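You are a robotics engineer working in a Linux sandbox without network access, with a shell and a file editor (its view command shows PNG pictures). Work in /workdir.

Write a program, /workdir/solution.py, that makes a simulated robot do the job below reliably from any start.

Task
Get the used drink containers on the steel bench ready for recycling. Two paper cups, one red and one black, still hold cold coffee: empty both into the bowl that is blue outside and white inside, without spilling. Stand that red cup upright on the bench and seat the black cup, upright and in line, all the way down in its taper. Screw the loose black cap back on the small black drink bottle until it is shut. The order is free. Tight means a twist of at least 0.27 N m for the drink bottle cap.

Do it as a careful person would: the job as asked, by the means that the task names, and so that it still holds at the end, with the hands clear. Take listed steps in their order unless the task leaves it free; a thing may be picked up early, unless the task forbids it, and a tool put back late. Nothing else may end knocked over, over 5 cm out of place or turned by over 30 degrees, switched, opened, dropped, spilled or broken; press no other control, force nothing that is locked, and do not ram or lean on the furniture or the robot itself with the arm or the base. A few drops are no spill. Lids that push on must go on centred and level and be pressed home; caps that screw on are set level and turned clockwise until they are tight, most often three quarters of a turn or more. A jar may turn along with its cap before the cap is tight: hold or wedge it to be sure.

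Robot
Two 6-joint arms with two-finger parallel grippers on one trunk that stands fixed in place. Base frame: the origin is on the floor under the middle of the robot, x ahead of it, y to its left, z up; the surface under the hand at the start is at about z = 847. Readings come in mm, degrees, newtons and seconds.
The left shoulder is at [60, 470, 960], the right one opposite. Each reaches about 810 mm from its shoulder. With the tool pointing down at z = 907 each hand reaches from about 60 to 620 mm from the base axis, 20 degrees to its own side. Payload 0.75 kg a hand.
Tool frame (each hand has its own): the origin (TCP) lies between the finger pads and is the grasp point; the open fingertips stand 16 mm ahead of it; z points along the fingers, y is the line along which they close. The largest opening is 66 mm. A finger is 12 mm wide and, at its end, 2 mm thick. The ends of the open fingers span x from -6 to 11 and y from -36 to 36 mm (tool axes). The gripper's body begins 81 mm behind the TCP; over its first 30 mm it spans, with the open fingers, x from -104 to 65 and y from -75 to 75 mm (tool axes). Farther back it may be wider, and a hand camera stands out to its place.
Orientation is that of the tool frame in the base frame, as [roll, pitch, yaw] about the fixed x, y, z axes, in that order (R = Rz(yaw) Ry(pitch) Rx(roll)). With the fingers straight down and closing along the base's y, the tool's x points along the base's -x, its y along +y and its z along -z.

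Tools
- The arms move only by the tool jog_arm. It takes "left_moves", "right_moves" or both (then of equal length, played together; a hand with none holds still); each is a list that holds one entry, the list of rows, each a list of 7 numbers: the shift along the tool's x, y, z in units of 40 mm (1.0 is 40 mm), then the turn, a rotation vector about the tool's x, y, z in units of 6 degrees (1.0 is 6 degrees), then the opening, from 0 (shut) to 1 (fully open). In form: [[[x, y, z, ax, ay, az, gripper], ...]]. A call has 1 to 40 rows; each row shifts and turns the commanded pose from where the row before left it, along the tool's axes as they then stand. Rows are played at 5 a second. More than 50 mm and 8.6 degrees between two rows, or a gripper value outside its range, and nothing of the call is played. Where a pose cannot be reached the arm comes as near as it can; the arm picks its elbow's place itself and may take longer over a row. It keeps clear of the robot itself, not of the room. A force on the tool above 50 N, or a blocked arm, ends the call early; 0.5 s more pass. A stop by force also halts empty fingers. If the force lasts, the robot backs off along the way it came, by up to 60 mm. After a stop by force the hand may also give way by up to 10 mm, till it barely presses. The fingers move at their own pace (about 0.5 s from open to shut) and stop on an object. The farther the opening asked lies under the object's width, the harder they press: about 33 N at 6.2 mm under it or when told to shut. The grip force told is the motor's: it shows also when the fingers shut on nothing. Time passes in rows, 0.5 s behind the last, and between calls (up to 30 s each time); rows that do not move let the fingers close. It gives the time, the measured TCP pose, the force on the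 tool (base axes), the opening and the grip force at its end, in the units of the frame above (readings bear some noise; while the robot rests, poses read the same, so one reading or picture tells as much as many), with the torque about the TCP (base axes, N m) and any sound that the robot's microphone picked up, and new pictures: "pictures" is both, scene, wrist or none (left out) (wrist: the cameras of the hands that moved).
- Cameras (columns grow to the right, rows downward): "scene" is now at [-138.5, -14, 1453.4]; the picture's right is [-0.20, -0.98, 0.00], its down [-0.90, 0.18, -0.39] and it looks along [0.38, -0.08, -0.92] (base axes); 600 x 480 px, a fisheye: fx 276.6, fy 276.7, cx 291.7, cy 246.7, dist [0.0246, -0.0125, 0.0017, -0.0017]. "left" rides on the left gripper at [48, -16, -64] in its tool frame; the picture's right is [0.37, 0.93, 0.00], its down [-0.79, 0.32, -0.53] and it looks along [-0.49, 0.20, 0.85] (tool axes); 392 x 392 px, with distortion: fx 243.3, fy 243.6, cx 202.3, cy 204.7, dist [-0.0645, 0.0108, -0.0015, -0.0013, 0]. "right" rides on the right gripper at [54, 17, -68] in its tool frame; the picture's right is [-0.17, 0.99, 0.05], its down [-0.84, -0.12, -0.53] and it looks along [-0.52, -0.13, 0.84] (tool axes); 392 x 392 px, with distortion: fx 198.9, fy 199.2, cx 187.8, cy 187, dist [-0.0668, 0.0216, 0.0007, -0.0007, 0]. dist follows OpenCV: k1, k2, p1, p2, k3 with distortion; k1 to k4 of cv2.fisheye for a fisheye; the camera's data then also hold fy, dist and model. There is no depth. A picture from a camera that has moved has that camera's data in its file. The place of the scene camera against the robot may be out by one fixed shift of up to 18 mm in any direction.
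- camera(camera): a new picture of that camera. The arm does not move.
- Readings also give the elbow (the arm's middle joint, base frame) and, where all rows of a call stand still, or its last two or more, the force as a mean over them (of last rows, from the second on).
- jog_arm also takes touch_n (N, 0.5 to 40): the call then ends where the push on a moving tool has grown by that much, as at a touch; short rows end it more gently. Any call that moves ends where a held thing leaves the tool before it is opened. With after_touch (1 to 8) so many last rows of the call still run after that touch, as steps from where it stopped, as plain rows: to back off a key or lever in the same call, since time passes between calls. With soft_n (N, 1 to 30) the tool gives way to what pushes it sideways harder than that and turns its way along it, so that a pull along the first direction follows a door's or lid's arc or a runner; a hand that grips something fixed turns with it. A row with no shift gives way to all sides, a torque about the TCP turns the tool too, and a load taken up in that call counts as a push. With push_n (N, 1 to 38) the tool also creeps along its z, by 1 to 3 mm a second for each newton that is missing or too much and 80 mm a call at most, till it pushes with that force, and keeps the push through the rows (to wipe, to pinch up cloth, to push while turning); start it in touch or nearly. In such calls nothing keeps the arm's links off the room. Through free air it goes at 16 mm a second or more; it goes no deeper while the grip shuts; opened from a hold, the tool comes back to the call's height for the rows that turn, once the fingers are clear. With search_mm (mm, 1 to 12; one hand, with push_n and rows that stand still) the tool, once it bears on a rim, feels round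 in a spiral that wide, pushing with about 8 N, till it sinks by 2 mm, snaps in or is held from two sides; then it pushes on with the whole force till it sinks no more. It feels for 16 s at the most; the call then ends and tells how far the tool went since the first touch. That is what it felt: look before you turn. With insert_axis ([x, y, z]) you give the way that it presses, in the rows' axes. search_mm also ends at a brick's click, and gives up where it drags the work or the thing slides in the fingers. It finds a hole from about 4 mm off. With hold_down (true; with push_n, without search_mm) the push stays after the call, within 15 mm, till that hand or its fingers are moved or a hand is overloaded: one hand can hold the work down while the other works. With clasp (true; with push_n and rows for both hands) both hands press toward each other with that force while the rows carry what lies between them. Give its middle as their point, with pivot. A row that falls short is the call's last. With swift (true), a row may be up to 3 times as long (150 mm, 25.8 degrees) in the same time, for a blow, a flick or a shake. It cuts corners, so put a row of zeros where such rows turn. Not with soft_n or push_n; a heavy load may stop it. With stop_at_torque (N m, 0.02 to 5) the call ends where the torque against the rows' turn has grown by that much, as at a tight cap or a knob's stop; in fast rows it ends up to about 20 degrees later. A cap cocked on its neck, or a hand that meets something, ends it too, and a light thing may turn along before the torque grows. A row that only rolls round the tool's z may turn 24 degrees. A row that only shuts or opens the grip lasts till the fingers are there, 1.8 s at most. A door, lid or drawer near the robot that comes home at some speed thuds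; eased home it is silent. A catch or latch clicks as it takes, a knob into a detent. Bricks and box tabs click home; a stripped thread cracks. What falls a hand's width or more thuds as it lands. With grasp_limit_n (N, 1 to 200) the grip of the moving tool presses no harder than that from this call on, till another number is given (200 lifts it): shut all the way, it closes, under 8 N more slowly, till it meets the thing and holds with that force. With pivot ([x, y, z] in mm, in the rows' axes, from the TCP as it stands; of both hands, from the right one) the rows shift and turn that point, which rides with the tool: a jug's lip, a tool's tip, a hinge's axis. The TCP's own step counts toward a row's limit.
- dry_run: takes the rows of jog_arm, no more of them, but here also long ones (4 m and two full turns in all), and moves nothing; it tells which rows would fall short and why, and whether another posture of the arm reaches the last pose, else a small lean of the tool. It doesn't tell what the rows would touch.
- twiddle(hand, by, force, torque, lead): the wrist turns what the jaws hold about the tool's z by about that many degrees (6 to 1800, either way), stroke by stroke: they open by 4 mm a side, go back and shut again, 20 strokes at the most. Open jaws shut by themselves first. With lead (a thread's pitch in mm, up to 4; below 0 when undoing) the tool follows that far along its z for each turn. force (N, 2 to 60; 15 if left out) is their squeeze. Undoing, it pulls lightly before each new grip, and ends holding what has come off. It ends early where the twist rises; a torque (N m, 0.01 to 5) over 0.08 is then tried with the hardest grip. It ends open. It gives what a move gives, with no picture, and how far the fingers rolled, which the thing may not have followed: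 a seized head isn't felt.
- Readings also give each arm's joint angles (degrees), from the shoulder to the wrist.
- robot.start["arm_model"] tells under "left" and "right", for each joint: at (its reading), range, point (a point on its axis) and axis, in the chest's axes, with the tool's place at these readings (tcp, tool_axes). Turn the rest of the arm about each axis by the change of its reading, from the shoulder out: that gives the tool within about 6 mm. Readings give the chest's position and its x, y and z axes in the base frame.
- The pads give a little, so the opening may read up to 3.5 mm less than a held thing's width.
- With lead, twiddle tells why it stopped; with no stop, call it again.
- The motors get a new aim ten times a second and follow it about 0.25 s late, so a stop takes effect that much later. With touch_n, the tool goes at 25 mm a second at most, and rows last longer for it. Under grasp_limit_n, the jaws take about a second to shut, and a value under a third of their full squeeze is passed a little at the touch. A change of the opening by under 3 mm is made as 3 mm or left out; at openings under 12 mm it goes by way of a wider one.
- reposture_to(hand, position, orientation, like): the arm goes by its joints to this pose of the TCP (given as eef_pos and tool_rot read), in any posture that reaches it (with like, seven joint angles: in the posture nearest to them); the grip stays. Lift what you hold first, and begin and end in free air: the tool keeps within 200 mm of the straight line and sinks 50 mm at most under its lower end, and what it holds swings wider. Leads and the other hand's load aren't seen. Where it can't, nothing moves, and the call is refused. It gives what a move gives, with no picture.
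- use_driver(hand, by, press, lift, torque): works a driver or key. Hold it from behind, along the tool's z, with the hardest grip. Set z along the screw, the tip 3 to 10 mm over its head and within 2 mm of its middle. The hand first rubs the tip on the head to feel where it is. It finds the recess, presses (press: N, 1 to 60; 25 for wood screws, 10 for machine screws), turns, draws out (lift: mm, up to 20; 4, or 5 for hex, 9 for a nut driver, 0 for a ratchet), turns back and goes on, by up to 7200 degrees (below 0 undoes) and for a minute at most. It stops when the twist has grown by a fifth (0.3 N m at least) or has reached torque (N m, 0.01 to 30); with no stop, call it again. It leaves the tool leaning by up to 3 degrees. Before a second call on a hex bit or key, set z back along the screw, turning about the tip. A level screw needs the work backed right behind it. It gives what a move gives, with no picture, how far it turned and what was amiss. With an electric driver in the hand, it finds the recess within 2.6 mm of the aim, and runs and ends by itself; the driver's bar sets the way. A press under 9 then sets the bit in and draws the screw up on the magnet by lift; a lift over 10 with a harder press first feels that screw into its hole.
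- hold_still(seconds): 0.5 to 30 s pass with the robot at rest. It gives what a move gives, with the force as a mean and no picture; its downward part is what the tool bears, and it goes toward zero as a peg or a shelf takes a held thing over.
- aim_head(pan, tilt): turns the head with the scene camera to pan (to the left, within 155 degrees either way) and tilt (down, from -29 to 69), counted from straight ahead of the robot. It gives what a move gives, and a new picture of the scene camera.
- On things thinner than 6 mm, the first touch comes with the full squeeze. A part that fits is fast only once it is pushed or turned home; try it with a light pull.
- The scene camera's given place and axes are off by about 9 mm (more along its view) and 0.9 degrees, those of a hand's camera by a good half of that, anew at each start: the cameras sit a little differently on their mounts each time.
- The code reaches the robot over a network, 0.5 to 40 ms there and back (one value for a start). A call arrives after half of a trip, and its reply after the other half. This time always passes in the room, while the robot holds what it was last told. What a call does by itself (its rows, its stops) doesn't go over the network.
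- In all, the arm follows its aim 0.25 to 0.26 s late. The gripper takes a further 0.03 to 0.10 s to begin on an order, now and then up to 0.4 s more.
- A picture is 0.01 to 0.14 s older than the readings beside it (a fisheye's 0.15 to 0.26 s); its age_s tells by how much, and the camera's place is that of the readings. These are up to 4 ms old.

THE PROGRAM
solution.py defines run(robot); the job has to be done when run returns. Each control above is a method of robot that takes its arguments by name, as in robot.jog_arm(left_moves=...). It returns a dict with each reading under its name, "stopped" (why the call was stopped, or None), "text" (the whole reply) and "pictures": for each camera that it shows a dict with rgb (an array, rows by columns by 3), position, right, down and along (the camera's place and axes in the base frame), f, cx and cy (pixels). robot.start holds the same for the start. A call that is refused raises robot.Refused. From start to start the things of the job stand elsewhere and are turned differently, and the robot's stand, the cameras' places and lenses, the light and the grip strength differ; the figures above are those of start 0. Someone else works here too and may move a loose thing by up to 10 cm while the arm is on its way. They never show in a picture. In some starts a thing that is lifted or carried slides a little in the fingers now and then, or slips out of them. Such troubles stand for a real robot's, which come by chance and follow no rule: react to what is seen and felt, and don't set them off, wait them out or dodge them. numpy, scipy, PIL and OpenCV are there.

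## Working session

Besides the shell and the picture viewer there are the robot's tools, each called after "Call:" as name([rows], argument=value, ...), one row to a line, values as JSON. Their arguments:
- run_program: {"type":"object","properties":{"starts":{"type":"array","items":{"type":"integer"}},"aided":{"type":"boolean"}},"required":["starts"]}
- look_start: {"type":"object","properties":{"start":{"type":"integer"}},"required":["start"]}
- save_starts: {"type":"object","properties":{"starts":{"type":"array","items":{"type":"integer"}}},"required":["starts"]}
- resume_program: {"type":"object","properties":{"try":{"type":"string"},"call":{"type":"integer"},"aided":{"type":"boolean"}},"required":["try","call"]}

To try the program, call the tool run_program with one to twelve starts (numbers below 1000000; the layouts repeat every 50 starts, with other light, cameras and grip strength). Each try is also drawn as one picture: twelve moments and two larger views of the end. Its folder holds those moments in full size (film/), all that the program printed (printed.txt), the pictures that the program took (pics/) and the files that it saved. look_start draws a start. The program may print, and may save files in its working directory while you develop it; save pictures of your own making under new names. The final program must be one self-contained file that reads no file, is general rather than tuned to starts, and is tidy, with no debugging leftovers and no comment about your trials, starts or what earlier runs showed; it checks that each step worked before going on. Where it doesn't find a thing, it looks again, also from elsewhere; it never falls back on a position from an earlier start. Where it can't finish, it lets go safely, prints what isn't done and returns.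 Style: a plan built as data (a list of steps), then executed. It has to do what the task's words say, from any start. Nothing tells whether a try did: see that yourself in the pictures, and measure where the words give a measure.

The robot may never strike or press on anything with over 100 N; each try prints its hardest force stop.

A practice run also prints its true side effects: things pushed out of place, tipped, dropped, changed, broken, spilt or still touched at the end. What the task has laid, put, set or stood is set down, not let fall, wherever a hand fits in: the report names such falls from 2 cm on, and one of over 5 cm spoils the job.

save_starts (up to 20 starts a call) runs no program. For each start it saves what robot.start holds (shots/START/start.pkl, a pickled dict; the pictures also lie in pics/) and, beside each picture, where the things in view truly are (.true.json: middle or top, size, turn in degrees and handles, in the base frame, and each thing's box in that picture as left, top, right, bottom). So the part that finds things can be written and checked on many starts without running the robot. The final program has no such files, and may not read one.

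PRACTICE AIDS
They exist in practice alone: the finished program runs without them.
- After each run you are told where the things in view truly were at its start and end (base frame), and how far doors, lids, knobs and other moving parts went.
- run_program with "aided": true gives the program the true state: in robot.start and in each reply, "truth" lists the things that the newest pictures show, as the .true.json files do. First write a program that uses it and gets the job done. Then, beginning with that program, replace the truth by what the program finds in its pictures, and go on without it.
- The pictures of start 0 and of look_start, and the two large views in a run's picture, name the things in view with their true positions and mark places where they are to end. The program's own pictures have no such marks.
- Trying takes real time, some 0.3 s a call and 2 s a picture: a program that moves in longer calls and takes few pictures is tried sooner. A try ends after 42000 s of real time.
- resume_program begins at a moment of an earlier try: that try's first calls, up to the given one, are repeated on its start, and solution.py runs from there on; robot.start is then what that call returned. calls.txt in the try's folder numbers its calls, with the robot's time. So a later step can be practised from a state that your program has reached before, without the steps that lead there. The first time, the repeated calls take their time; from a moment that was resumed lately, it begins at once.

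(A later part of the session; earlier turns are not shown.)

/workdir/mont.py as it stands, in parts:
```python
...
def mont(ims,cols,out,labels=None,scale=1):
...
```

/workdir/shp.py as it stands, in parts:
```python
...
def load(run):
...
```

```bash
cd /workdir && ls && cat src/a_geom.py
```

```text
ba.py
exp_tail.py
explib.py
fing.py
fing0.py
fing1.py
geo.py
mont.py
pics
runs
shots
shp.py
shp2.py
shp3.py
shp4.py
shp5.py
solution.py
src
start0
summ.py
t_scene.py
tmp
"""Empty two paper cups into a bowl, nest them, and screw the cap back on a drink bottle.

Every thing of the job is a solid of revolution with a dark outside, so it is found by fitting its
outline to the edges in a picture. One Kalman filter turns these sightings into the places of the
things and into the errors of the arms and the scene camera. PLAN, at the end, lists the steps.
Lengths are in mm and angles in degrees, unless a name says otherwise.
"""
import itertools
import re
from dataclasses import dataclass

import cv2
import numpy as np

HANDS = ("left", "right")
SIDE = {"left": 1.0, "right": -1.0}
OTHER = {"left": "right", "right": "left"}
X, Y, Z = np.eye(3)


class Trouble(Exception):
    """A step did not work out."""


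# ---------------------------------------------------------------- geometry

def unit(v):
    return v / (np.linalg.norm(v, axis=-1, keepdims=True) + 1e-12)


def turn(vector):
    """The rotation matrix of a rotation vector."""
    return cv2.Rodrigues(np.radians(np.asarray(vector, float)))[0]


def turn_vector(matrix):
    return np.degrees(cv2.Rodrigues(np.ascontiguousarray(matrix))[0].ravel())


def angle_between(a, b):
    return float(np.degrees(np.arccos(np.clip(unit(a) @ unit(b), -1, 1))))


def swing(a, b):
    """The shortest rotation that takes direction a to direction b."""
    return turn(unit(np.cross(a, b)) * angle_between(a, b))


def heading_of(v):
    return float(np.degrees(np.arctan2(v[1], v[0])))


def flat(v):
    return np.asarray(v) * [1, 1, 0]


def grid(*axes):
    return np.stack(np.meshgrid(*axes, indexing="ij"), -1).reshape(-1, len(axes)).astype(float)


@dataclass
class Pose:
    p: np.ndarray
    R: np.ndarray

    def __matmul__(self, other):
        return Pose(self.p + self.R @ other.p, self.R @ other.R)

    def __call__(self, points):
        return np.asarray(points) @ self.R.T + self.p

    @property
    def axis(self):
        return self.R[:, 2]

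    def inverse(self):
        return Pose(-self.p @ self.R, self.R.T)

    def shifted(self, by):
        return Pose(self.p + by, self.R)

    def turned(self, rotation, about):
        return Pose(about + rotation @ (self.p - about), rotation @ self.R)

    def toward(self, other, part):
        return Pose(self.p + part * (other.p - self.p), self.R @ turn(part * turn_vector(self.R.T @ other.R)))

    def apart(self, other):
        """Distance and angle to another pose."""
        return np.linalg.norm(other.p - self.p), np.linalg.norm(turn_vector(self.R.T @ other.R))


def upright(p):
    return Pose(np.asarray(p, float), np.eye(3))


def tool_axes(heading, pitch, roll=0.0):
    """Fingers along the heading and pitched below the level; at roll 0 the hand's camera is underneath."""
    return turn(Z * heading) @ turn(Y * (90 + pitch)) @ turn(Z * roll)


# ---------------------------------------------------------------- the arms

UPPER_ARM, FOREARM, WRIST_TO_TCP = np.array([59.55, 0, 300]), 300.0, 199.7
FULL_GAP = 66.0
FINGERTIP = 16.0


def shoulder(hand):
    return np.array([60, 470 * SIDE[hand], 960])


def links(hand, q):
    """Elbow, wrist and tool pose for six joint angles."""
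    about = -SIDE[hand] * Z
    R = turn(about * q[0]) @ turn(Y * q[1])
    elbow = shoulder(hand) + R @ UPPER_ARM
    R = R @ turn(Y * q[2])
    wrist = elbow + FOREARM * R[:, 2]
    R = R @ turn(about * q[3]) @ turn(Y * q[4]) @ turn(about * q[5])
    return elbow, wrist, Pose(wrist + WRIST_TO_TCP * R[:, 2], R)


def solve_joints(hand, pose, bend):
    """Joint angles for a tool pose, elbow up and the wrist bent to the side of that sign; None if out of reach."""
    w = pose.p - WRIST_TO_TCP * pose.axis - shoulder(hand)
    upper, span = np.linalg.norm(UPPER_ARM), np.linalg.norm(w)
    cosine = (span ** 2 - upper ** 2 - FOREARM ** 2) / (2 * upper * FOREARM)
    if abs(cosine) > 1:
        return None
    knee, crank = np.arccos(cosine), np.arctan2(UPPER_ARM[0], UPPER_ARM[2])
    lean = np.arccos(w[2] / span) - np.arctan2(FOREARM * np.sin(knee), upper + FOREARM * cosine)
    waist, lift, elbow = heading_of(w), np.degrees(lean - crank), np.degrees(knee + crank)
    M = (turn(Z * waist) @ turn(Y * (lift + elbow))).T @ pose.R
    s, side = (1 if bend >= 0 else -1), -SIDE[hand]
    return np.array([side * waist, lift, elbow, side * heading_of(s * M[:, 2]), s * angle_between(M[:, 2], Z),
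                     side * heading_of([-s * M[2, 0], s * M[2, 1]])])


def finger_corners(gap, side, backs):
    """Corners of a finger's cross sections, so far behind its tip, in the tool frame."""
    return np.array([(x, side * (gap / 2 + y), FINGERTIP - b) for b in backs
                     for x in (-1.4 - 0.35 * b, 8.2 + 0.212 * b) for y in (0.095 * b, 2.7 + 0.411 * b)])


def finger_edges(gap):
    """Points and tangents along the fingers' outline as the hand's camera sees it, in the tool frame."""
    lines = (((-1.42, 0, FINGERTIP), (-0.35, 0.095, -1), np.linspace(3, 50, 16), 1),
             ((-1.42, 0, FINGERTIP), (1, 0, 0), np.linspace(2, 7.7, 6), -1),
             ((8.21, 2.68, FINGERTIP), (0.212, 0.411, -1), np.linspace(3, 26, 12), -1))
    points, tangents = [], []
    for side, (start, way, steps, sense) in itertools.product((-1, 1), lines):
        mirror = np.array([1, side, 1])
        points.append((start + Y * gap / 2 + np.outer(steps, way)) * mirror)
        tangents.append(np.tile(unit(way * mirror) * sense * side, (len(steps), 1)))
    return np.vstack(points), np.vstack(tangents)


# ---------------------------------------------------------------- the things

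@dataclass
class Shape:
    """A solid of revolution that stands on its origin. Its outside is dark in one colour channel."""
    profile: tuple
    channel: int
    light_inside: bool
    steepest_view: float

    def __post_init__(self):
        self.radii, self.heights = np.array(self.profile, float).T
        self.radius, self.height = self.radii.max(), self.heights[-1]
        self.middle = Z * self.height / 2

    def radius_at(self, height):
        return np.interp(height, self.heights, self.radii)

    def surface(self, height, radians):
        height, radians = np.broadcast_arrays(height, radians)
        r = self.radius_at(height)
        return np.stack([r * np.cos(radians), r * np.sin(radians), height], -1)

    def rings(self, around=12):
        return self.surface(*grid(self.heights, np.arange(around) * 2 * np.pi / around).T)

    def outline(self, eye, count):
        """Points and tangents round the part of the dark outside that is seen from eye."""
        slopes = np.diff(self.radii) / np.diff(self.heights)
        seen = (self.radii[:-1] + slopes * (eye[2] - self.heights[:-1])) / (np.hypot(*eye[:2]) + 1e-9)
        below, above = (0 if self.light_inside else np.pi * face for face in (eye[2] < 0, eye[2] > self.height))
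        corners = np.repeat(np.r_[below, np.arccos(np.clip(seen, -1, 1)), above], 2)[1:-1]
        fine = np.linspace(0, len(corners) - 1, 8 * len(corners) - 7)
        spread, height = (np.interp(fine, np.arange(len(corners)), v) for v in (corners, np.repeat(self.heights, 2)))
        facing = np.arctan2(eye[1], eye[0])
        rays = unit(self.surface(height, facing + spread) - eye)
        run = np.r_[0, np.cumsum(np.linalg.norm(np.diff(rays, axis=0), axis=1))]

        def at(parts):
            where = np.abs(parts) * run[-1]
            return self.surface(np.interp(where, run, height), facing + np.sign(parts) * np.interp(where, run, spread))

        parts = (np.arange(count) + 0.5) * 2 / count - 1
        return at(parts), unit(at(parts + 0.2 / count) - at(parts - 0.2 / count))


CUP = Shape(((19.0, 0), (28.1, 56.1)), channel=1, light_inside=True, steepest_view=66)
BOWL = Shape(((29, 0), (47, 16), (62, 35), (70.8, 52), (73.5, 67.6)), channel=0, light_inside=True, steepest_view=54)
BOTTLE = Shape(((20.5, 0), (23.5, 5), (23.4, 50), (21.9, 100), (22.6, 117), (18.3, 135), (11.3, 150), (10.9, 162)),
               channel=1, light_inside=False, steepest_view=75)
CAP = Shape(((14.8, 0), (15.0, 11.5)), channel=1, light_inside=False, steepest_view=90)
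SHAPES = {"bowl": BOWL, "bottle": BOTTLE, "red cup": CUP, "black cup": CUP, "cap": CAP}
```

```bash
cd /workdir && cat src/b_vision.py
```

```text
# ---------------------------------------------------------------- pictures

class View:
    """One picture with its lens. Points are given in the camera's frame."""

    def __init__(self, camera, data):
        self.camera, self.data = camera, data
        self.planes = [np.ascontiguousarray(data["rgb"][:, :, c], np.float32) for c in range(3)]
        self.size = np.array(self.planes[0].shape[::-1])
        u, _, vt = np.linalg.svd(np.column_stack([data["right"], data["down"], data["along"]]))
        self.told = Pose(np.array(data["position"], float), u @ vt)

    def pixels(self, points):
        d = self.data
        k = d["dist"]
        off_axis = np.hypot(points[..., 0], points[..., 1]) + 1e-9
        way = points[..., :2] / off_axis[..., None]
        angle = np.arctan2(off_axis, points[..., 2])
        if d["model"] == "fisheye":
            xy = way * (angle * np.polyval([k[3], k[2], k[1], k[0], 1], np.minimum(angle, 1.5) ** 2))[..., None]
        else:
            xy = way * np.tan(np.minimum(angle, 1.35))[..., None]
            x, y = xy[..., 0], xy[..., 1]
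            rr = np.minimum(x * x + y * y, 3.0)
            xy = xy * np.polyval([k[4], k[1], k[0], 1], rr)[..., None] + np.stack(
                [2 * k[2] * x * y + k[3] * (rr + 2 * x * x), k[2] * (rr + 2 * y * y) + 2 * k[3] * x * y], -1)
        return xy * [d["f"], d["fy"]] + [d["cx"], d["cy"]]

    def normals(self, points, tangents):
        along = unit(self.pixels(points + 0.1 * tangents) - self.pixels(points))
        return np.stack([-along[:, 1], along[:, 0]], -1)

    def scale(self, point):
        """Pixels to the mm at a point."""
        return self.data["f"] / np.linalg.norm(point)

    def open_mask(self, solids):
        """1 where the picture isn't covered by one of these convex solids."""
        mask = np.zeros(self.size[::-1], np.uint8)
        mask[3:-3, 3:-3] = 1
        for corners in solids:
            ahead = corners[corners[:, 2] > 3]
            if len(ahead) > 2:
                hull = cv2.convexHull(np.round(self.pixels(ahead)).astype(np.int32))
                cv2.fillConvexPoly(mask, hull, 0)
                cv2.polylines(mask, [hull], True, 0, 1 if self.camera == "scene" else 6)
        return mask.astype(np.float32)


def sample(plane, pixels):
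    where = pixels.reshape(-1, pixels.shape[-2], 2).astype(np.float32)
    return cv2.remap(plane, where, None, cv2.INTER_LINEAR, borderMode=cv2.BORDER_REPLICATE).reshape(pixels.shape[:-1])


def contrast(plane, pixels, normals, apart):
    """From -1 to 1: how much lighter it is outside an outline than inside."""
    outside, inside = (sample(plane, pixels + s * apart * normals) + 10 for s in (1, -1))
    return np.clip(np.log(outside / inside) / 0.45, -1, 1)


def find_edges(plane, pixels, normals, reach):
    """The dark-to-light edge within reach along each normal, and whether there is one."""
    steps = np.arange(-reach - 1, reach + 1.01, 0.5)
    lines = pixels[:, None] + steps[None, :, None] * normals[:, None]
    beside = (normals[:, ::-1] * [1, -1])[:, None]
    shade = sum(sample(plane, lines + k * beside) for k in (-1, 0, 1)) / 3
    rise = shade[:, 2:] - shade[:, :-2]
    strength = (2 * rise / (shade[:, 2:] + shade[:, :-2] + 30))[:, 1:-1]
    peak = (rise[:, 1:-1] >= rise[:, 2:]) & (rise[:, 1:-1] > rise[:, :-2]) & (strength > 0.09)
    merit = peak * np.minimum(strength, 0.3) * np.exp(-0.5 * (steps[2:-2] / reach) ** 2)
    best, rows = merit.argmax(1), np.arange(len(pixels))
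    a, b, c = (rise[rows, best + k] for k in range(3))
    offset = steps[best + 2] + np.clip(0.25 * (a - c) / np.minimum(a - 2 * b + c, -1e-6), -0.5, 0.5)
    return pixels + offset[:, None] * normals, peak.any(1)


def best_shift(view, plane, mask, points, tangents, shifts, apart):
    """Among shifts of an outline, the one that the picture bears out best, and its score."""
    pixels = view.pixels(points + shifts[:, None])
    seen = sample(mask, pixels) > 0.5
    total = (contrast(plane, pixels, view.normals(points, tangents), apart) * seen).sum(1)
    scores = total / np.maximum(seen.sum(1), 0.6 * len(points))
    return shifts[scores.argmax()], scores.max()


@dataclass
class Fit:
    """A pose in the camera's frame, the covariance of its pivot and turn, and how well the edges agree."""
    pose: Pose
    covariance: np.ndarray
    agreement: float
    seen: float


def fit_outline(view, plane, mask, outline, pose, pivot, prior, reaches):
    """Draw an outline onto the edges. prior is the covariance of the pivot's shift and of the turn about it."""
    stiffness = np.zeros((7, 7))
    stiffness[:6, :6], stiffness[6, 6] = np.linalg.inv(prior), 0.25 ** -2
    start, state = pose, np.zeros(7)
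    for reach in reaches:
        own, tangents = outline(pose.inverse().p)
        pixels, normals = view.pixels(pose(own)), view.normals(pose(own), tangents @ pose.R.T)
        edges, found = find_edges(plane, pixels, normals, reach)
        seen = sample(mask, pixels) > 0.5
        usable = found & seen & (sample(mask, edges) > 0.5)
        noise = np.hypot(0.6, 0.5 * view.scale(pose(pivot)))
        for _ in range(3):
            points = pose(own)
            pixels = view.pixels(points)
            miss = ((pixels - edges) * normals).sum(1) + state[6]
            slope = np.column_stack([((view.pixels(points + 0.05 * e) - pixels) * normals).sum(1) / 0.05
                                     for e in np.eye(3)])
            J = np.column_stack([slope, np.radians(np.cross(points - pose(pivot), slope)), np.ones(len(own))])
            weight = usable / (1 + (3 * miss / reach) ** 2) / noise ** 2
            H = J.T @ (J * weight[:, None]) + stiffness
            state -= np.linalg.solve(H, J.T @ (weight * miss) + stiffness @ state)
            pose = start.turned(turn(state[3:6]), start(pivot)).shifted(state[:3])
    agreeing = usable & (np.abs(miss) < 1.6 * noise)
    return Fit(pose, np.linalg.inv(H)[:6, :6], agreeing.sum() / max(seen.sum(), 1), seen.mean())


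def fit_mount(view, plane, told_mount, gap):
    """Where the tool lies in its camera's frame, from the fingers' outline."""
    points, tangents = finger_edges(gap)
    tool, mask = told_mount.inverse(), view.open_mask([])
    steps = np.arange(-15, 15.1, 1.25)
    shift, _ = best_shift(view, plane, mask, tool(points), tangents @ tool.R.T, grid(steps, steps, steps), 2.5)
    return fit_outline(view, plane, mask, lambda eye: (points, tangents), tool.shifted(shift), Z * FINGERTIP,
                       np.diag([4.0] * 3 + [0.3] * 3) ** 2, (6, 4, 3, 2))


def fit_thing(view, mask, shape, pose, spread, lean):
    """Look for a thing near a pose in the camera's frame; spread is the covariance of its place."""
    middle = pose(shape.middle)
    scale, plane = view.scale(middle), view.planes[shape.channel]
    across = np.linalg.svd(middle[None])[2][1:]
    extent = np.minimum(3 * np.sqrt(np.diag(across @ spread @ across.T)) + 2, 70)
    step = max(1.5 / scale, extent.max() / 16)
    points, tangents = shape.outline(pose.inverse().p, 48)
    shifts = grid(*(np.arange(-(e // step), e // step + 1) * step for e in extent)) @ across
    shift, _ = best_shift(view, plane, mask, pose(points), tangents @ pose.R.T, shifts, max(1.5, step * scale))
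    prior = np.diag([3.0] * 3 + [lean] * 3) ** 2
    prior[:3, :3] += 4 * spread
    first = max(2.5, 3 * scale)
    return fit_outline(view, plane, mask, lambda eye: shape.outline(eye, 80), pose.shifted(shift), shape.middle,
                       prior, np.geomspace(first, max(2.0, scale), 4))


def colours(view, mask, points):
    pixels = view.pixels(points)
    return np.column_stack([sample(plane, pixels) for plane in view.planes])[sample(mask, pixels) > 0.5] + 5


def looks(view, mask, shape, pose):
    """Colours of a thing's near side and of its far inner wall, as shares of the colour round it."""
    eye = pose.inverse().p
    facing = np.arctan2(eye[1], eye[0])
    rim, _ = shape.outline(eye, 24)
    near = shape.surface(*grid(np.linspace(0.25, 0.85, 7) * shape.height, facing + np.linspace(-1, 1, 9)).T)
    far = shape.surface(shape.height - 4, facing + np.pi + np.linspace(-0.7, 0.7, 9)) * [0.93, 0.93, 1]
    halo = rim + unit(rim - shape.middle) * 12
    near, far, halo = (colours(view, mask, pose(points)) for points in (near, far, halo))
    if min(len(near), len(halo)) < 5:
        return None, None
    ground = np.percentile(halo, 70, axis=0)
    return near / ground, far / ground


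def redness(near):
    return float(np.percentile(np.log(near[:, 0] / near[:, 1]), 80))


def name_by_looks(view, mask, shape, pose):
    """Which thing of this shape the colours speak for, or None."""
    near, far = looks(view, mask, shape, pose)
    if near is None or np.percentile(near[:, shape.channel], 40 if shape is CUP else 70) > 0.6:
        return None
    from_above = pose.inverse().p[2] - shape.height > 0.3 * np.linalg.norm(pose.p)
    if shape.light_inside and from_above and len(far) and np.median(far) < 0.6:
        return None
    tint = np.median(np.log(near / near[:, :1]), axis=0)
    if shape is BOWL:
        return "bowl" if tint[2] > 0.5 else None
    if tint.max() > 0.45:
        return None
    if shape is CUP:
        return "red cup" if redness(near) > 0.27 else "black cup"
    return "bottle" if shape is BOTTLE else "cap"


def search_bench(view, mask, shape, camera, bench_z):
    """Places on the bench where the picture shows such an outline, the likeliest first."""
    to_camera, hits = camera.inverse(), []
    for x, y in grid(np.arange(220, 830, 48), np.arange(-480, 481, 48)):
        pose = to_camera @ upright([x, y, bench_z])
        eye = pose.inverse().p
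        if angle_between(pose(shape.middle), Z) > 65 or 90 - angle_between(eye, Z) > shape.steepest_view:
            continue
        step = 3 if shape is CAP else 4
        offsets = np.arange(-24, 24, step)
        points, tangents = shape.outline(eye, 36)
        shift, score = best_shift(view, view.planes[shape.channel], mask, pose(points), tangents @ pose.R.T,
                                  grid(offsets, offsets, [0]) @ pose.R.T, max(1.5, 0.9 * step * view.scale(pose.p)))
        if score > 0.55:
            hits.append((score, pose.shifted(shift)))
    return sorted(hits, key=lambda hit: -hit[0])[:12]
```

```bash
cd /workdir && cat exp_tail.py && cat runs/005_start2/out.txt | cut -c1-300 | head -50
```

```text
import pickle
LOG=[]
def run(robot):
    out=open('out.txt','w')
    def rd(d,h): return Pose(np.array(d[h+'_eef_pos']),turn(Z*d[h+'_tool_rot'][2])@turn(Y*d[h+'_tool_rot'][1])@turn(X*d[h+'_tool_rot'][0]))
    from scipy.spatial.transform import Rotation
    def rep(h,pose,bend=1):
        q=solve_joints(h,pose,bend)
        d=robot.reposture_to(hand=h,position=pose.p.tolist(),orientation=Rotation.from_matrix(pose.R).as_euler('xyz',degrees=True).tolist(),like=np.insert(q,2,0).tolist())
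        print(h,d['clock'],q.round(1),d[h+'_joint angles'],(rd(d,h).p-pose.p).round(1),[l for l in d['text'].split('\n') if not re.match(r'(clock|left_|right_|chest|head|left joints|right joints)',l)],file=out)
        for s in (1,2,4):
            d=robot.hold_still(seconds=s); print('    ',s,(rd(d,h).p-pose.p).round(1),d[h+'_contact_force'],file=out)
        return d
    def polar(h,az,r,z,pitch,roll=0,daz=0):
        az*=-SIDE[h]; return Pose(flat(shoulder(h))+turn(Z*az)@X*r+Z*z,tool_axes(az-daz*SIDE[h],pitch,roll))
    LOG.append(dict(robot.start))
    try:
        for h in HANDS: rep(h,polar(h,0,240,1157,90))
        d=robot.aim_head(pan=0,tilt=42); LOG.append(dict(d))
        for h in HANDS:
            for a in ((55,380,1090,75),(62,400,1060,60,0,-25)):
                d=rep(h,polar(h,*a)); c=robot.camera(camera=h); LOG.append(dict(d,pictures=c['pictures']))
            rep(h,polar(h,0,240,1157,90))
        print(list(c.keys()),file=out)
    finally: pickle.dump(LOG,open('log.pkl','wb'))
left 0.9 [ -0.  -19.7  91.4  -0.  108.3  -0. ] [0.1, -18.5, 0.0, 91.2, 0.0, 108.6, 0.1] [ 3.4 -0.5 -4. ] []
     1 [ 3.4 -0.7 -4.9] [9.9, -0.1, 9.9]
     2 [ 3.4 -0.7 -4.9] [10.2, -1.1, 9.3]
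     4 [ 3.4 -0.7 -4.9] [10.1, -1.1, 9.5]
right 11.4 [  0.  -19.7  91.4   0.  108.3   0. ] [0.2, -18.3, 0.0, 91.3, 0.0, 108.4, 0.2] [ 4.2  0.6 -5. ] []
     1 [ 4.   0.2 -5.1] [12.1, 1.8, 11.6]
     2 [ 4.   0.2 -5.1] [12.2, 1.0, 11.4]
     4 [ 4.   0.2 -5.1] [12.4, 1.3, 12.0]
left 22.9 [55.  -5.8 92.3  0.  78.5  0. ] [54.7, -5.6, 0.0, 92.2, 0.1, 79.2, -0.1] [ 0.5  2.2 -1.3] []
     1 [ 0.1  0.7 -1.5] [2.1, -1.2, 7.9]
     2 [ 0.1  0.7 -1.5] [1.9, -1.9, 6.3]
     4 [ 0.1  0.7 -1.5] [1.3, -0.7, 7.8]
left 32.7 [ 69.8  -8.6 104.8 -18.4  59.2  38.8] [69.6, -6.7, 0.0, 104.6, -18.0, 59.8, 38.5] [  1.   -1.6 -13.3] []
     1 [  1.1  -1.7 -13.3] [6.0, -14.6, 3.5]
     2 [  1.1  -1.7 -13.3] [5.8, -14.5, 3.9]
     4 [  1.1  -1.7 -13.3] [6.0, -13.9, 4.0]
left 43.3 [ -0.  -19.7  91.4  -0.  108.3  -0. ] [0.1, -18.3, 0.0, 92.2, -0.1, 107.9, 0.1] [  4.3   0.2 -10. ] []
     1 [ 4.   0.1 -9.7] [2.8, -0.5, -8.5]
     2 [ 4.   0.1 -9.6] [3.1, -0.5, -8.2]
     4 [ 4.   0.1 -9.6] [2.7, -1.4, -8.2]
right 53.7 [55.  -5.8 92.3  0.  78.5  0. ] [54.6, -5.8, 0.0, 92.1, 0.1, 79.2, -0.2] [ 1.  -2.3  0.4] []
     1 [ 1.  -1.4  0. ] [1.7, 0.9, 8.4]
     2 [ 1.  -1.4 -0.1] [2.2, 1.8, 8.3]
     4 [ 1.  -1.4 -0.1] [1.7, 1.1, 8.9]
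right 63.4 [ 69.8  -8.6 104.8 -18.4  59.2  38.8] [69.4, -6.7, 0.0, 104.5, -17.6, 59.8, 38.0] [  1.2   1.8 -12.8] []
     1 [  1.2   2.  -12.7] [6.4, 15.1, 5.3]
     2 [  1.2   2.  -12.7] [6.4, 14.4, 5.6]
     4 [  1.2   2.  -12.7] [6.4, 15.5, 6.1]
right 74.1 [  0.  -19.7  91.4   0.  108.3   0. ] [0.2, -18.3, 0.0, 92.1, -0.2, 108.1, 0.0] [ 3.7  0.1 -9.4] []
     1 [ 3.5 -0.1 -9.1] [-0.7, 1.8, -11.4]
     2 [ 3.5 -0.1 -9.1] [-0.7, 1.4, -10.8]
     4 [ 3.5 -0.2 -9.1] [-0.8, 1.8, -10.3]
['stopped', 'text', 'taken', 'pictures']
```

```bash
cd /workdir && cat geo.py mont.py t_scene.py explib.py && python3 - <<'E'
import pickle
from mont import mont
ims=[];lab=[]
for s in (2,4,9,32):
    L=pickle.load(open(f'runs/005_start{s}/log.pkl','rb'))
    for i in (1,2,3,4,5):
        for k,p in L[i]['pictures'].items():
            ims.append(p['rgb']);lab.append(f'{s} {i} {k}')
mont(ims,5,'tmp/sv.png',lab,0.7)
E
```

```text
import numpy as np, cv2, pickle, json
from scipy.spatial.transform import Rotation as Rot
def camR(p): return np.array([p['right'],p['down'],p['along']],float).T
def proj_c(p,Q):
    Q=np.atleast_2d(Q); d=p['dist']
    if p['model']=='fisheye':
        r=np.hypot(Q[:,0],Q[:,1])+1e-12; th=np.arctan2(r,Q[:,2])
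        td=th*(1+d[0]*th**2+d[1]*th**4+d[2]*th**6+d[3]*th**8)
        x,y=Q[:,0]/r*td,Q[:,1]/r*td
    else:
        a,b=Q[:,0]/Q[:,2],Q[:,1]/Q[:,2]; r2=a*a+b*b; k=1+d[0]*r2+d[1]*r2**2+d[4]*r2**3
        x=a*k+2*d[2]*a*b+d[3]*(r2+2*a*a); y=b*k+d[2]*(r2+2*b*b)+2*d[3]*a*b
    return np.c_[p['f']*x+p['cx'],p['fy']*y+p['cy']]
def proj(p,P,R=None,t=None):
    R=camR(p) if R is None else R; t=np.array(p['position']) if t is None else t
    return proj_c(p,(np.atleast_2d(P)-t)@R)
def start(s): return pickle.load(open(f'/workdir/shots/{s}/start.pkl','rb'))
def truth(s,c): return json.load(open(f'/workdir/shots/{s}/pics/000_{c}.true.json'))['things']
def toolR(d,h): return Rot.from_euler('xyz',d[h+'_tool_rot'],degrees=True).as_matrix()
def rays(p,uv):
    uv=np.asarray(uv,float).reshape(-1,1,2); K=np.array([[p['f'],0,p['cx']],[0,p['fy'],p['cy']],[0,0,1]])
    if p['model']=='fisheye':
        x=(uv[:,0,0]-p['cx'])/p['f']; y=(uv[:,0,1]-p['cy'])/p['fy']; td=np.hypot(x,y)+1e-12; th=td.copy(); d=p['dist']
        for _ in range(8): th=td/(1+d[0]*th**2+d[1]*th**4+d[2]*th**6+d[3]*th**8)
        return np.c_[x/td*np.sin(th),y/td*np.sin(th),np.cos(th)]
    n=cv2.undistortPointsIter(uv,K,np.array(p['dist']),None,None,(3,30,1e-8)).reshape(-1,2); v=np.c_[n,np.ones(len(n))]
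    return v/np.linalg.norm(v,axis=1)[:,None]
def joints(d,h): return np.radians(np.array(d[h+'_joint angles'])[[0,1,3,4,5,6]])
def model_fk(m,q,frames=False):
    idx=[0,1,3,4,5,6]; T=np.eye(4); ax=[];pt=[]
    for k,i in enumerate(idx):
        a=np.array(m['axis'][i]); a=a/np.linalg.norm(a); p=np.array(m['point'][i])+[0,0,960]
        ax.append(T[:3,:3]@a); pt.append(T[:3,:3]@p+T[:3,3])
        R=Rot.from_rotvec(a*(q[k]-np.radians(m['at'][i]))).as_matrix(); S=np.eye(4); S[:3,:3]=R; S[:3,3]=p-R@p; T=T@S
    P=T[:3,:3]@(np.array(m['tcp'])+[0,0,960])+T[:3,3]; R=T[:3,:3]@np.array(m['tool_axes']).T
    return (P,R,np.array(ax),np.array(pt)) if frames else (P,R)
def sample(img,uv):
    sh=uv.shape[:-1]; u=uv.reshape(-1,2).astype(np.float32)
    n=len(u); pad=(-n)%1000; u=np.vstack([u,np.zeros((pad,2),np.float32)]).reshape(-1,1000,2)
    return cv2.remap(img,u,None,cv2.INTER_LINEAR,borderMode=cv2.BORDER_REPLICATE).ravel()[:n].reshape(sh)
def edge_search(img,uv,n,reach):
    t=np.arange(-reach-1,reach+1.01,0.5); tan=np.c_[-n[:,1],n[:,0]]
    S=sum(sample(img,uv[:,None]+t[None,:,None]*n[:,None]+k*tan[:,None]) for k in (-1,0,1))/3
    G=S[:,2:]-S[:,:-2]; t=t[1:-1]
    rel=G/(S[:,2:]+S[:,:-2]+30)*2
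    pk=(G[:,1:-1]>=G[:,2:])&(G[:,1:-1]>G[:,:-2])
    sc=np.where(pk,np.minimum(rel[:,1:-1],0.35),0)*np.exp(-0.5*(t[1:-1]/reach)**2)
    k=sc.argmax(1)+1; i=np.arange(len(uv)); a,b,c=G[i,k-1],G[i,k],G[i,k+1]
    off=t[k]+0.25*(a-c)/np.minimum(a-2*b+c,-1e-6)
    return off,np.where(sc.max(1)>0,rel[i,k],0)
import sys,cv2,numpy as np,glob,os
def mont(ims,cols,out,labels=None,scale=1):
    ims=[cv2.resize(i,None,fx=scale,fy=scale,interpolation=cv2.INTER_CUBIC if scale>1 else cv2.INTER_AREA) for i in ims]
    H=max(i.shape[0] for i in ims); W=max(i.shape[1] for i in ims)
    rows=(len(ims)+cols-1)//cols
    M=np.zeros((rows*H,cols*W,3),np.uint8)
    for k,i in enumerate(ims):
        y,x=k//cols*H,k%cols*W
        M[y:y+i.shape[0],x:x+i.shape[1]]=i
        if labels: cv2.putText(M,str(labels[k]),(x+3,y+14),0,0.45,(0,255,255),1)
    cv2.imwrite(out,M)
if __name__=='__main__':
    fs=sys.argv[4:]
    mont([cv2.imread(f) for f in fs],int(sys.argv[2]),sys.argv[1],[os.path.basename(f)[:-4] for f in fs],float(sys.argv[3]))
import os; os.environ['OMP_NUM_THREADS']='1'; os.environ['OPENBLAS_NUM_THREADS']='1'
exec(open('src/a_geom.py').read()+open('src/b_vision.py').read())
import geo,time,sys
KIND={'used paper cup':CUP,'used bowl':BOWL,'empty drink bottle':BOTTLE,'drink bottle cap':CAP}
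def job(s):
    d=geo.start(s); v=View('scene',d['pictures']['scene']); T=geo.truth(s,'scene'); mask=v.open_mask([]); out=f'{s}:'
    for nm,sh in KIND.items():
        tr=[np.array(t['centre'][:2]) for t in T if t['name']==nm]; got=[]
        for sc,pose in search_bench(v,mask,sh,v.told,850):
            f=fit_thing(v,mask,sh,pose,np.eye(3)*4,1.5); P=v.told(f.pose.p); n=name_by_looks(v,mask,sh,f.pose)
            if any(np.linalg.norm(P-g)<25 for g in got): continue
            got.append(P); e=[np.linalg.norm(P[:2]-t) for t in tr]; ok=len(e) and min(e)<45
            if ok or (n and f.agreement>.55): out+=f" {'' if ok else 'FALSE'}{(n or 'NONE')[:3]}({sc*100:.0f},{f.agreement*100:.0f}"+(f",r{redness(looks(v,mask,sh,f.pose)[0]):.2f}#{np.argmin(e)}" if sh is CUP else '')+")"
    return out
from multiprocessing import Pool
for o in Pool(2).imap(job,range(40)): print(o)
import numpy as np, pickle
from scipy.spatial.transform import Rotation as Rot
np.set_printoptions(precision=2,suppress=True,linewidth=200)
LOG=[]
def tool(az,pitch,roll=0):
    # az: heading of the fingers, pitch: degrees below level
    R0=np.array([[0,0,1],[0,1,0],[-1,0,0]],float)
    return Rot.from_euler('ZY',[az,pitch],degrees=True).as_matrix()@R0@Rot.from_euler('z',roll,degrees=True).as_matrix()
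class A:
    def __init__(s,robot):
        s.r=robot; s.d=robot.start
        s.cmd={h:s.pose(h) for h in ('left','right')}; s.g={'left':1,'right':1}
    def pose(s,h): return np.array(s.d[h+'_eef_pos']),Rot.from_euler('xyz',s.d[h+'_tool_rot'],degrees=True).as_matrix()
    def move(s,h,p=None,R=None,g=None,pics='none',step=30,tag='',**k):
        p0,R0=s.cmd[h]
        p=p0 if p is None else np.array(p,float); R=R0 if R is None else R
        if g is not None: s.g[h]=g
        rv=Rot.from_matrix(R0.T@R).as_rotvec()
        n=int(max(1,np.ceil(np.linalg.norm(p-p0)/step),np.ceil(np.degrees(np.linalg.norm(rv))/7)))
        rows=[]
        for i in range(n):
            Ri=R0@Rot.from_rotvec(rv*i/n).as_matrix()
            rows.append([*(Ri.T@(p-p0)/n/40),*(np.degrees(rv)/n/6),s.g[h]])
        rows=[[float(x) for x in r] for r in rows]
        s.d=s.r.jog_arm(**{h+'_moves':[rows]},pictures=pics,**k)
        s.cmd[h]=(p,R)
        q,Q=s.pose(h)
        print(tag,h,'t',s.d['clock'],'cmd',p,'err',q-p,np.degrees(Rot.from_matrix(Q@R.T).as_rotvec()),'F',s.d[h+'_contact_force'],'gap',s.d[h+'_finger_gap'],'q',s.d[h+'_joint angles'],s.d['stopped'])
        LOG.append(dict(s.d,tag=tag,hand=h,cmd=(p,R)))
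        return s.d
```

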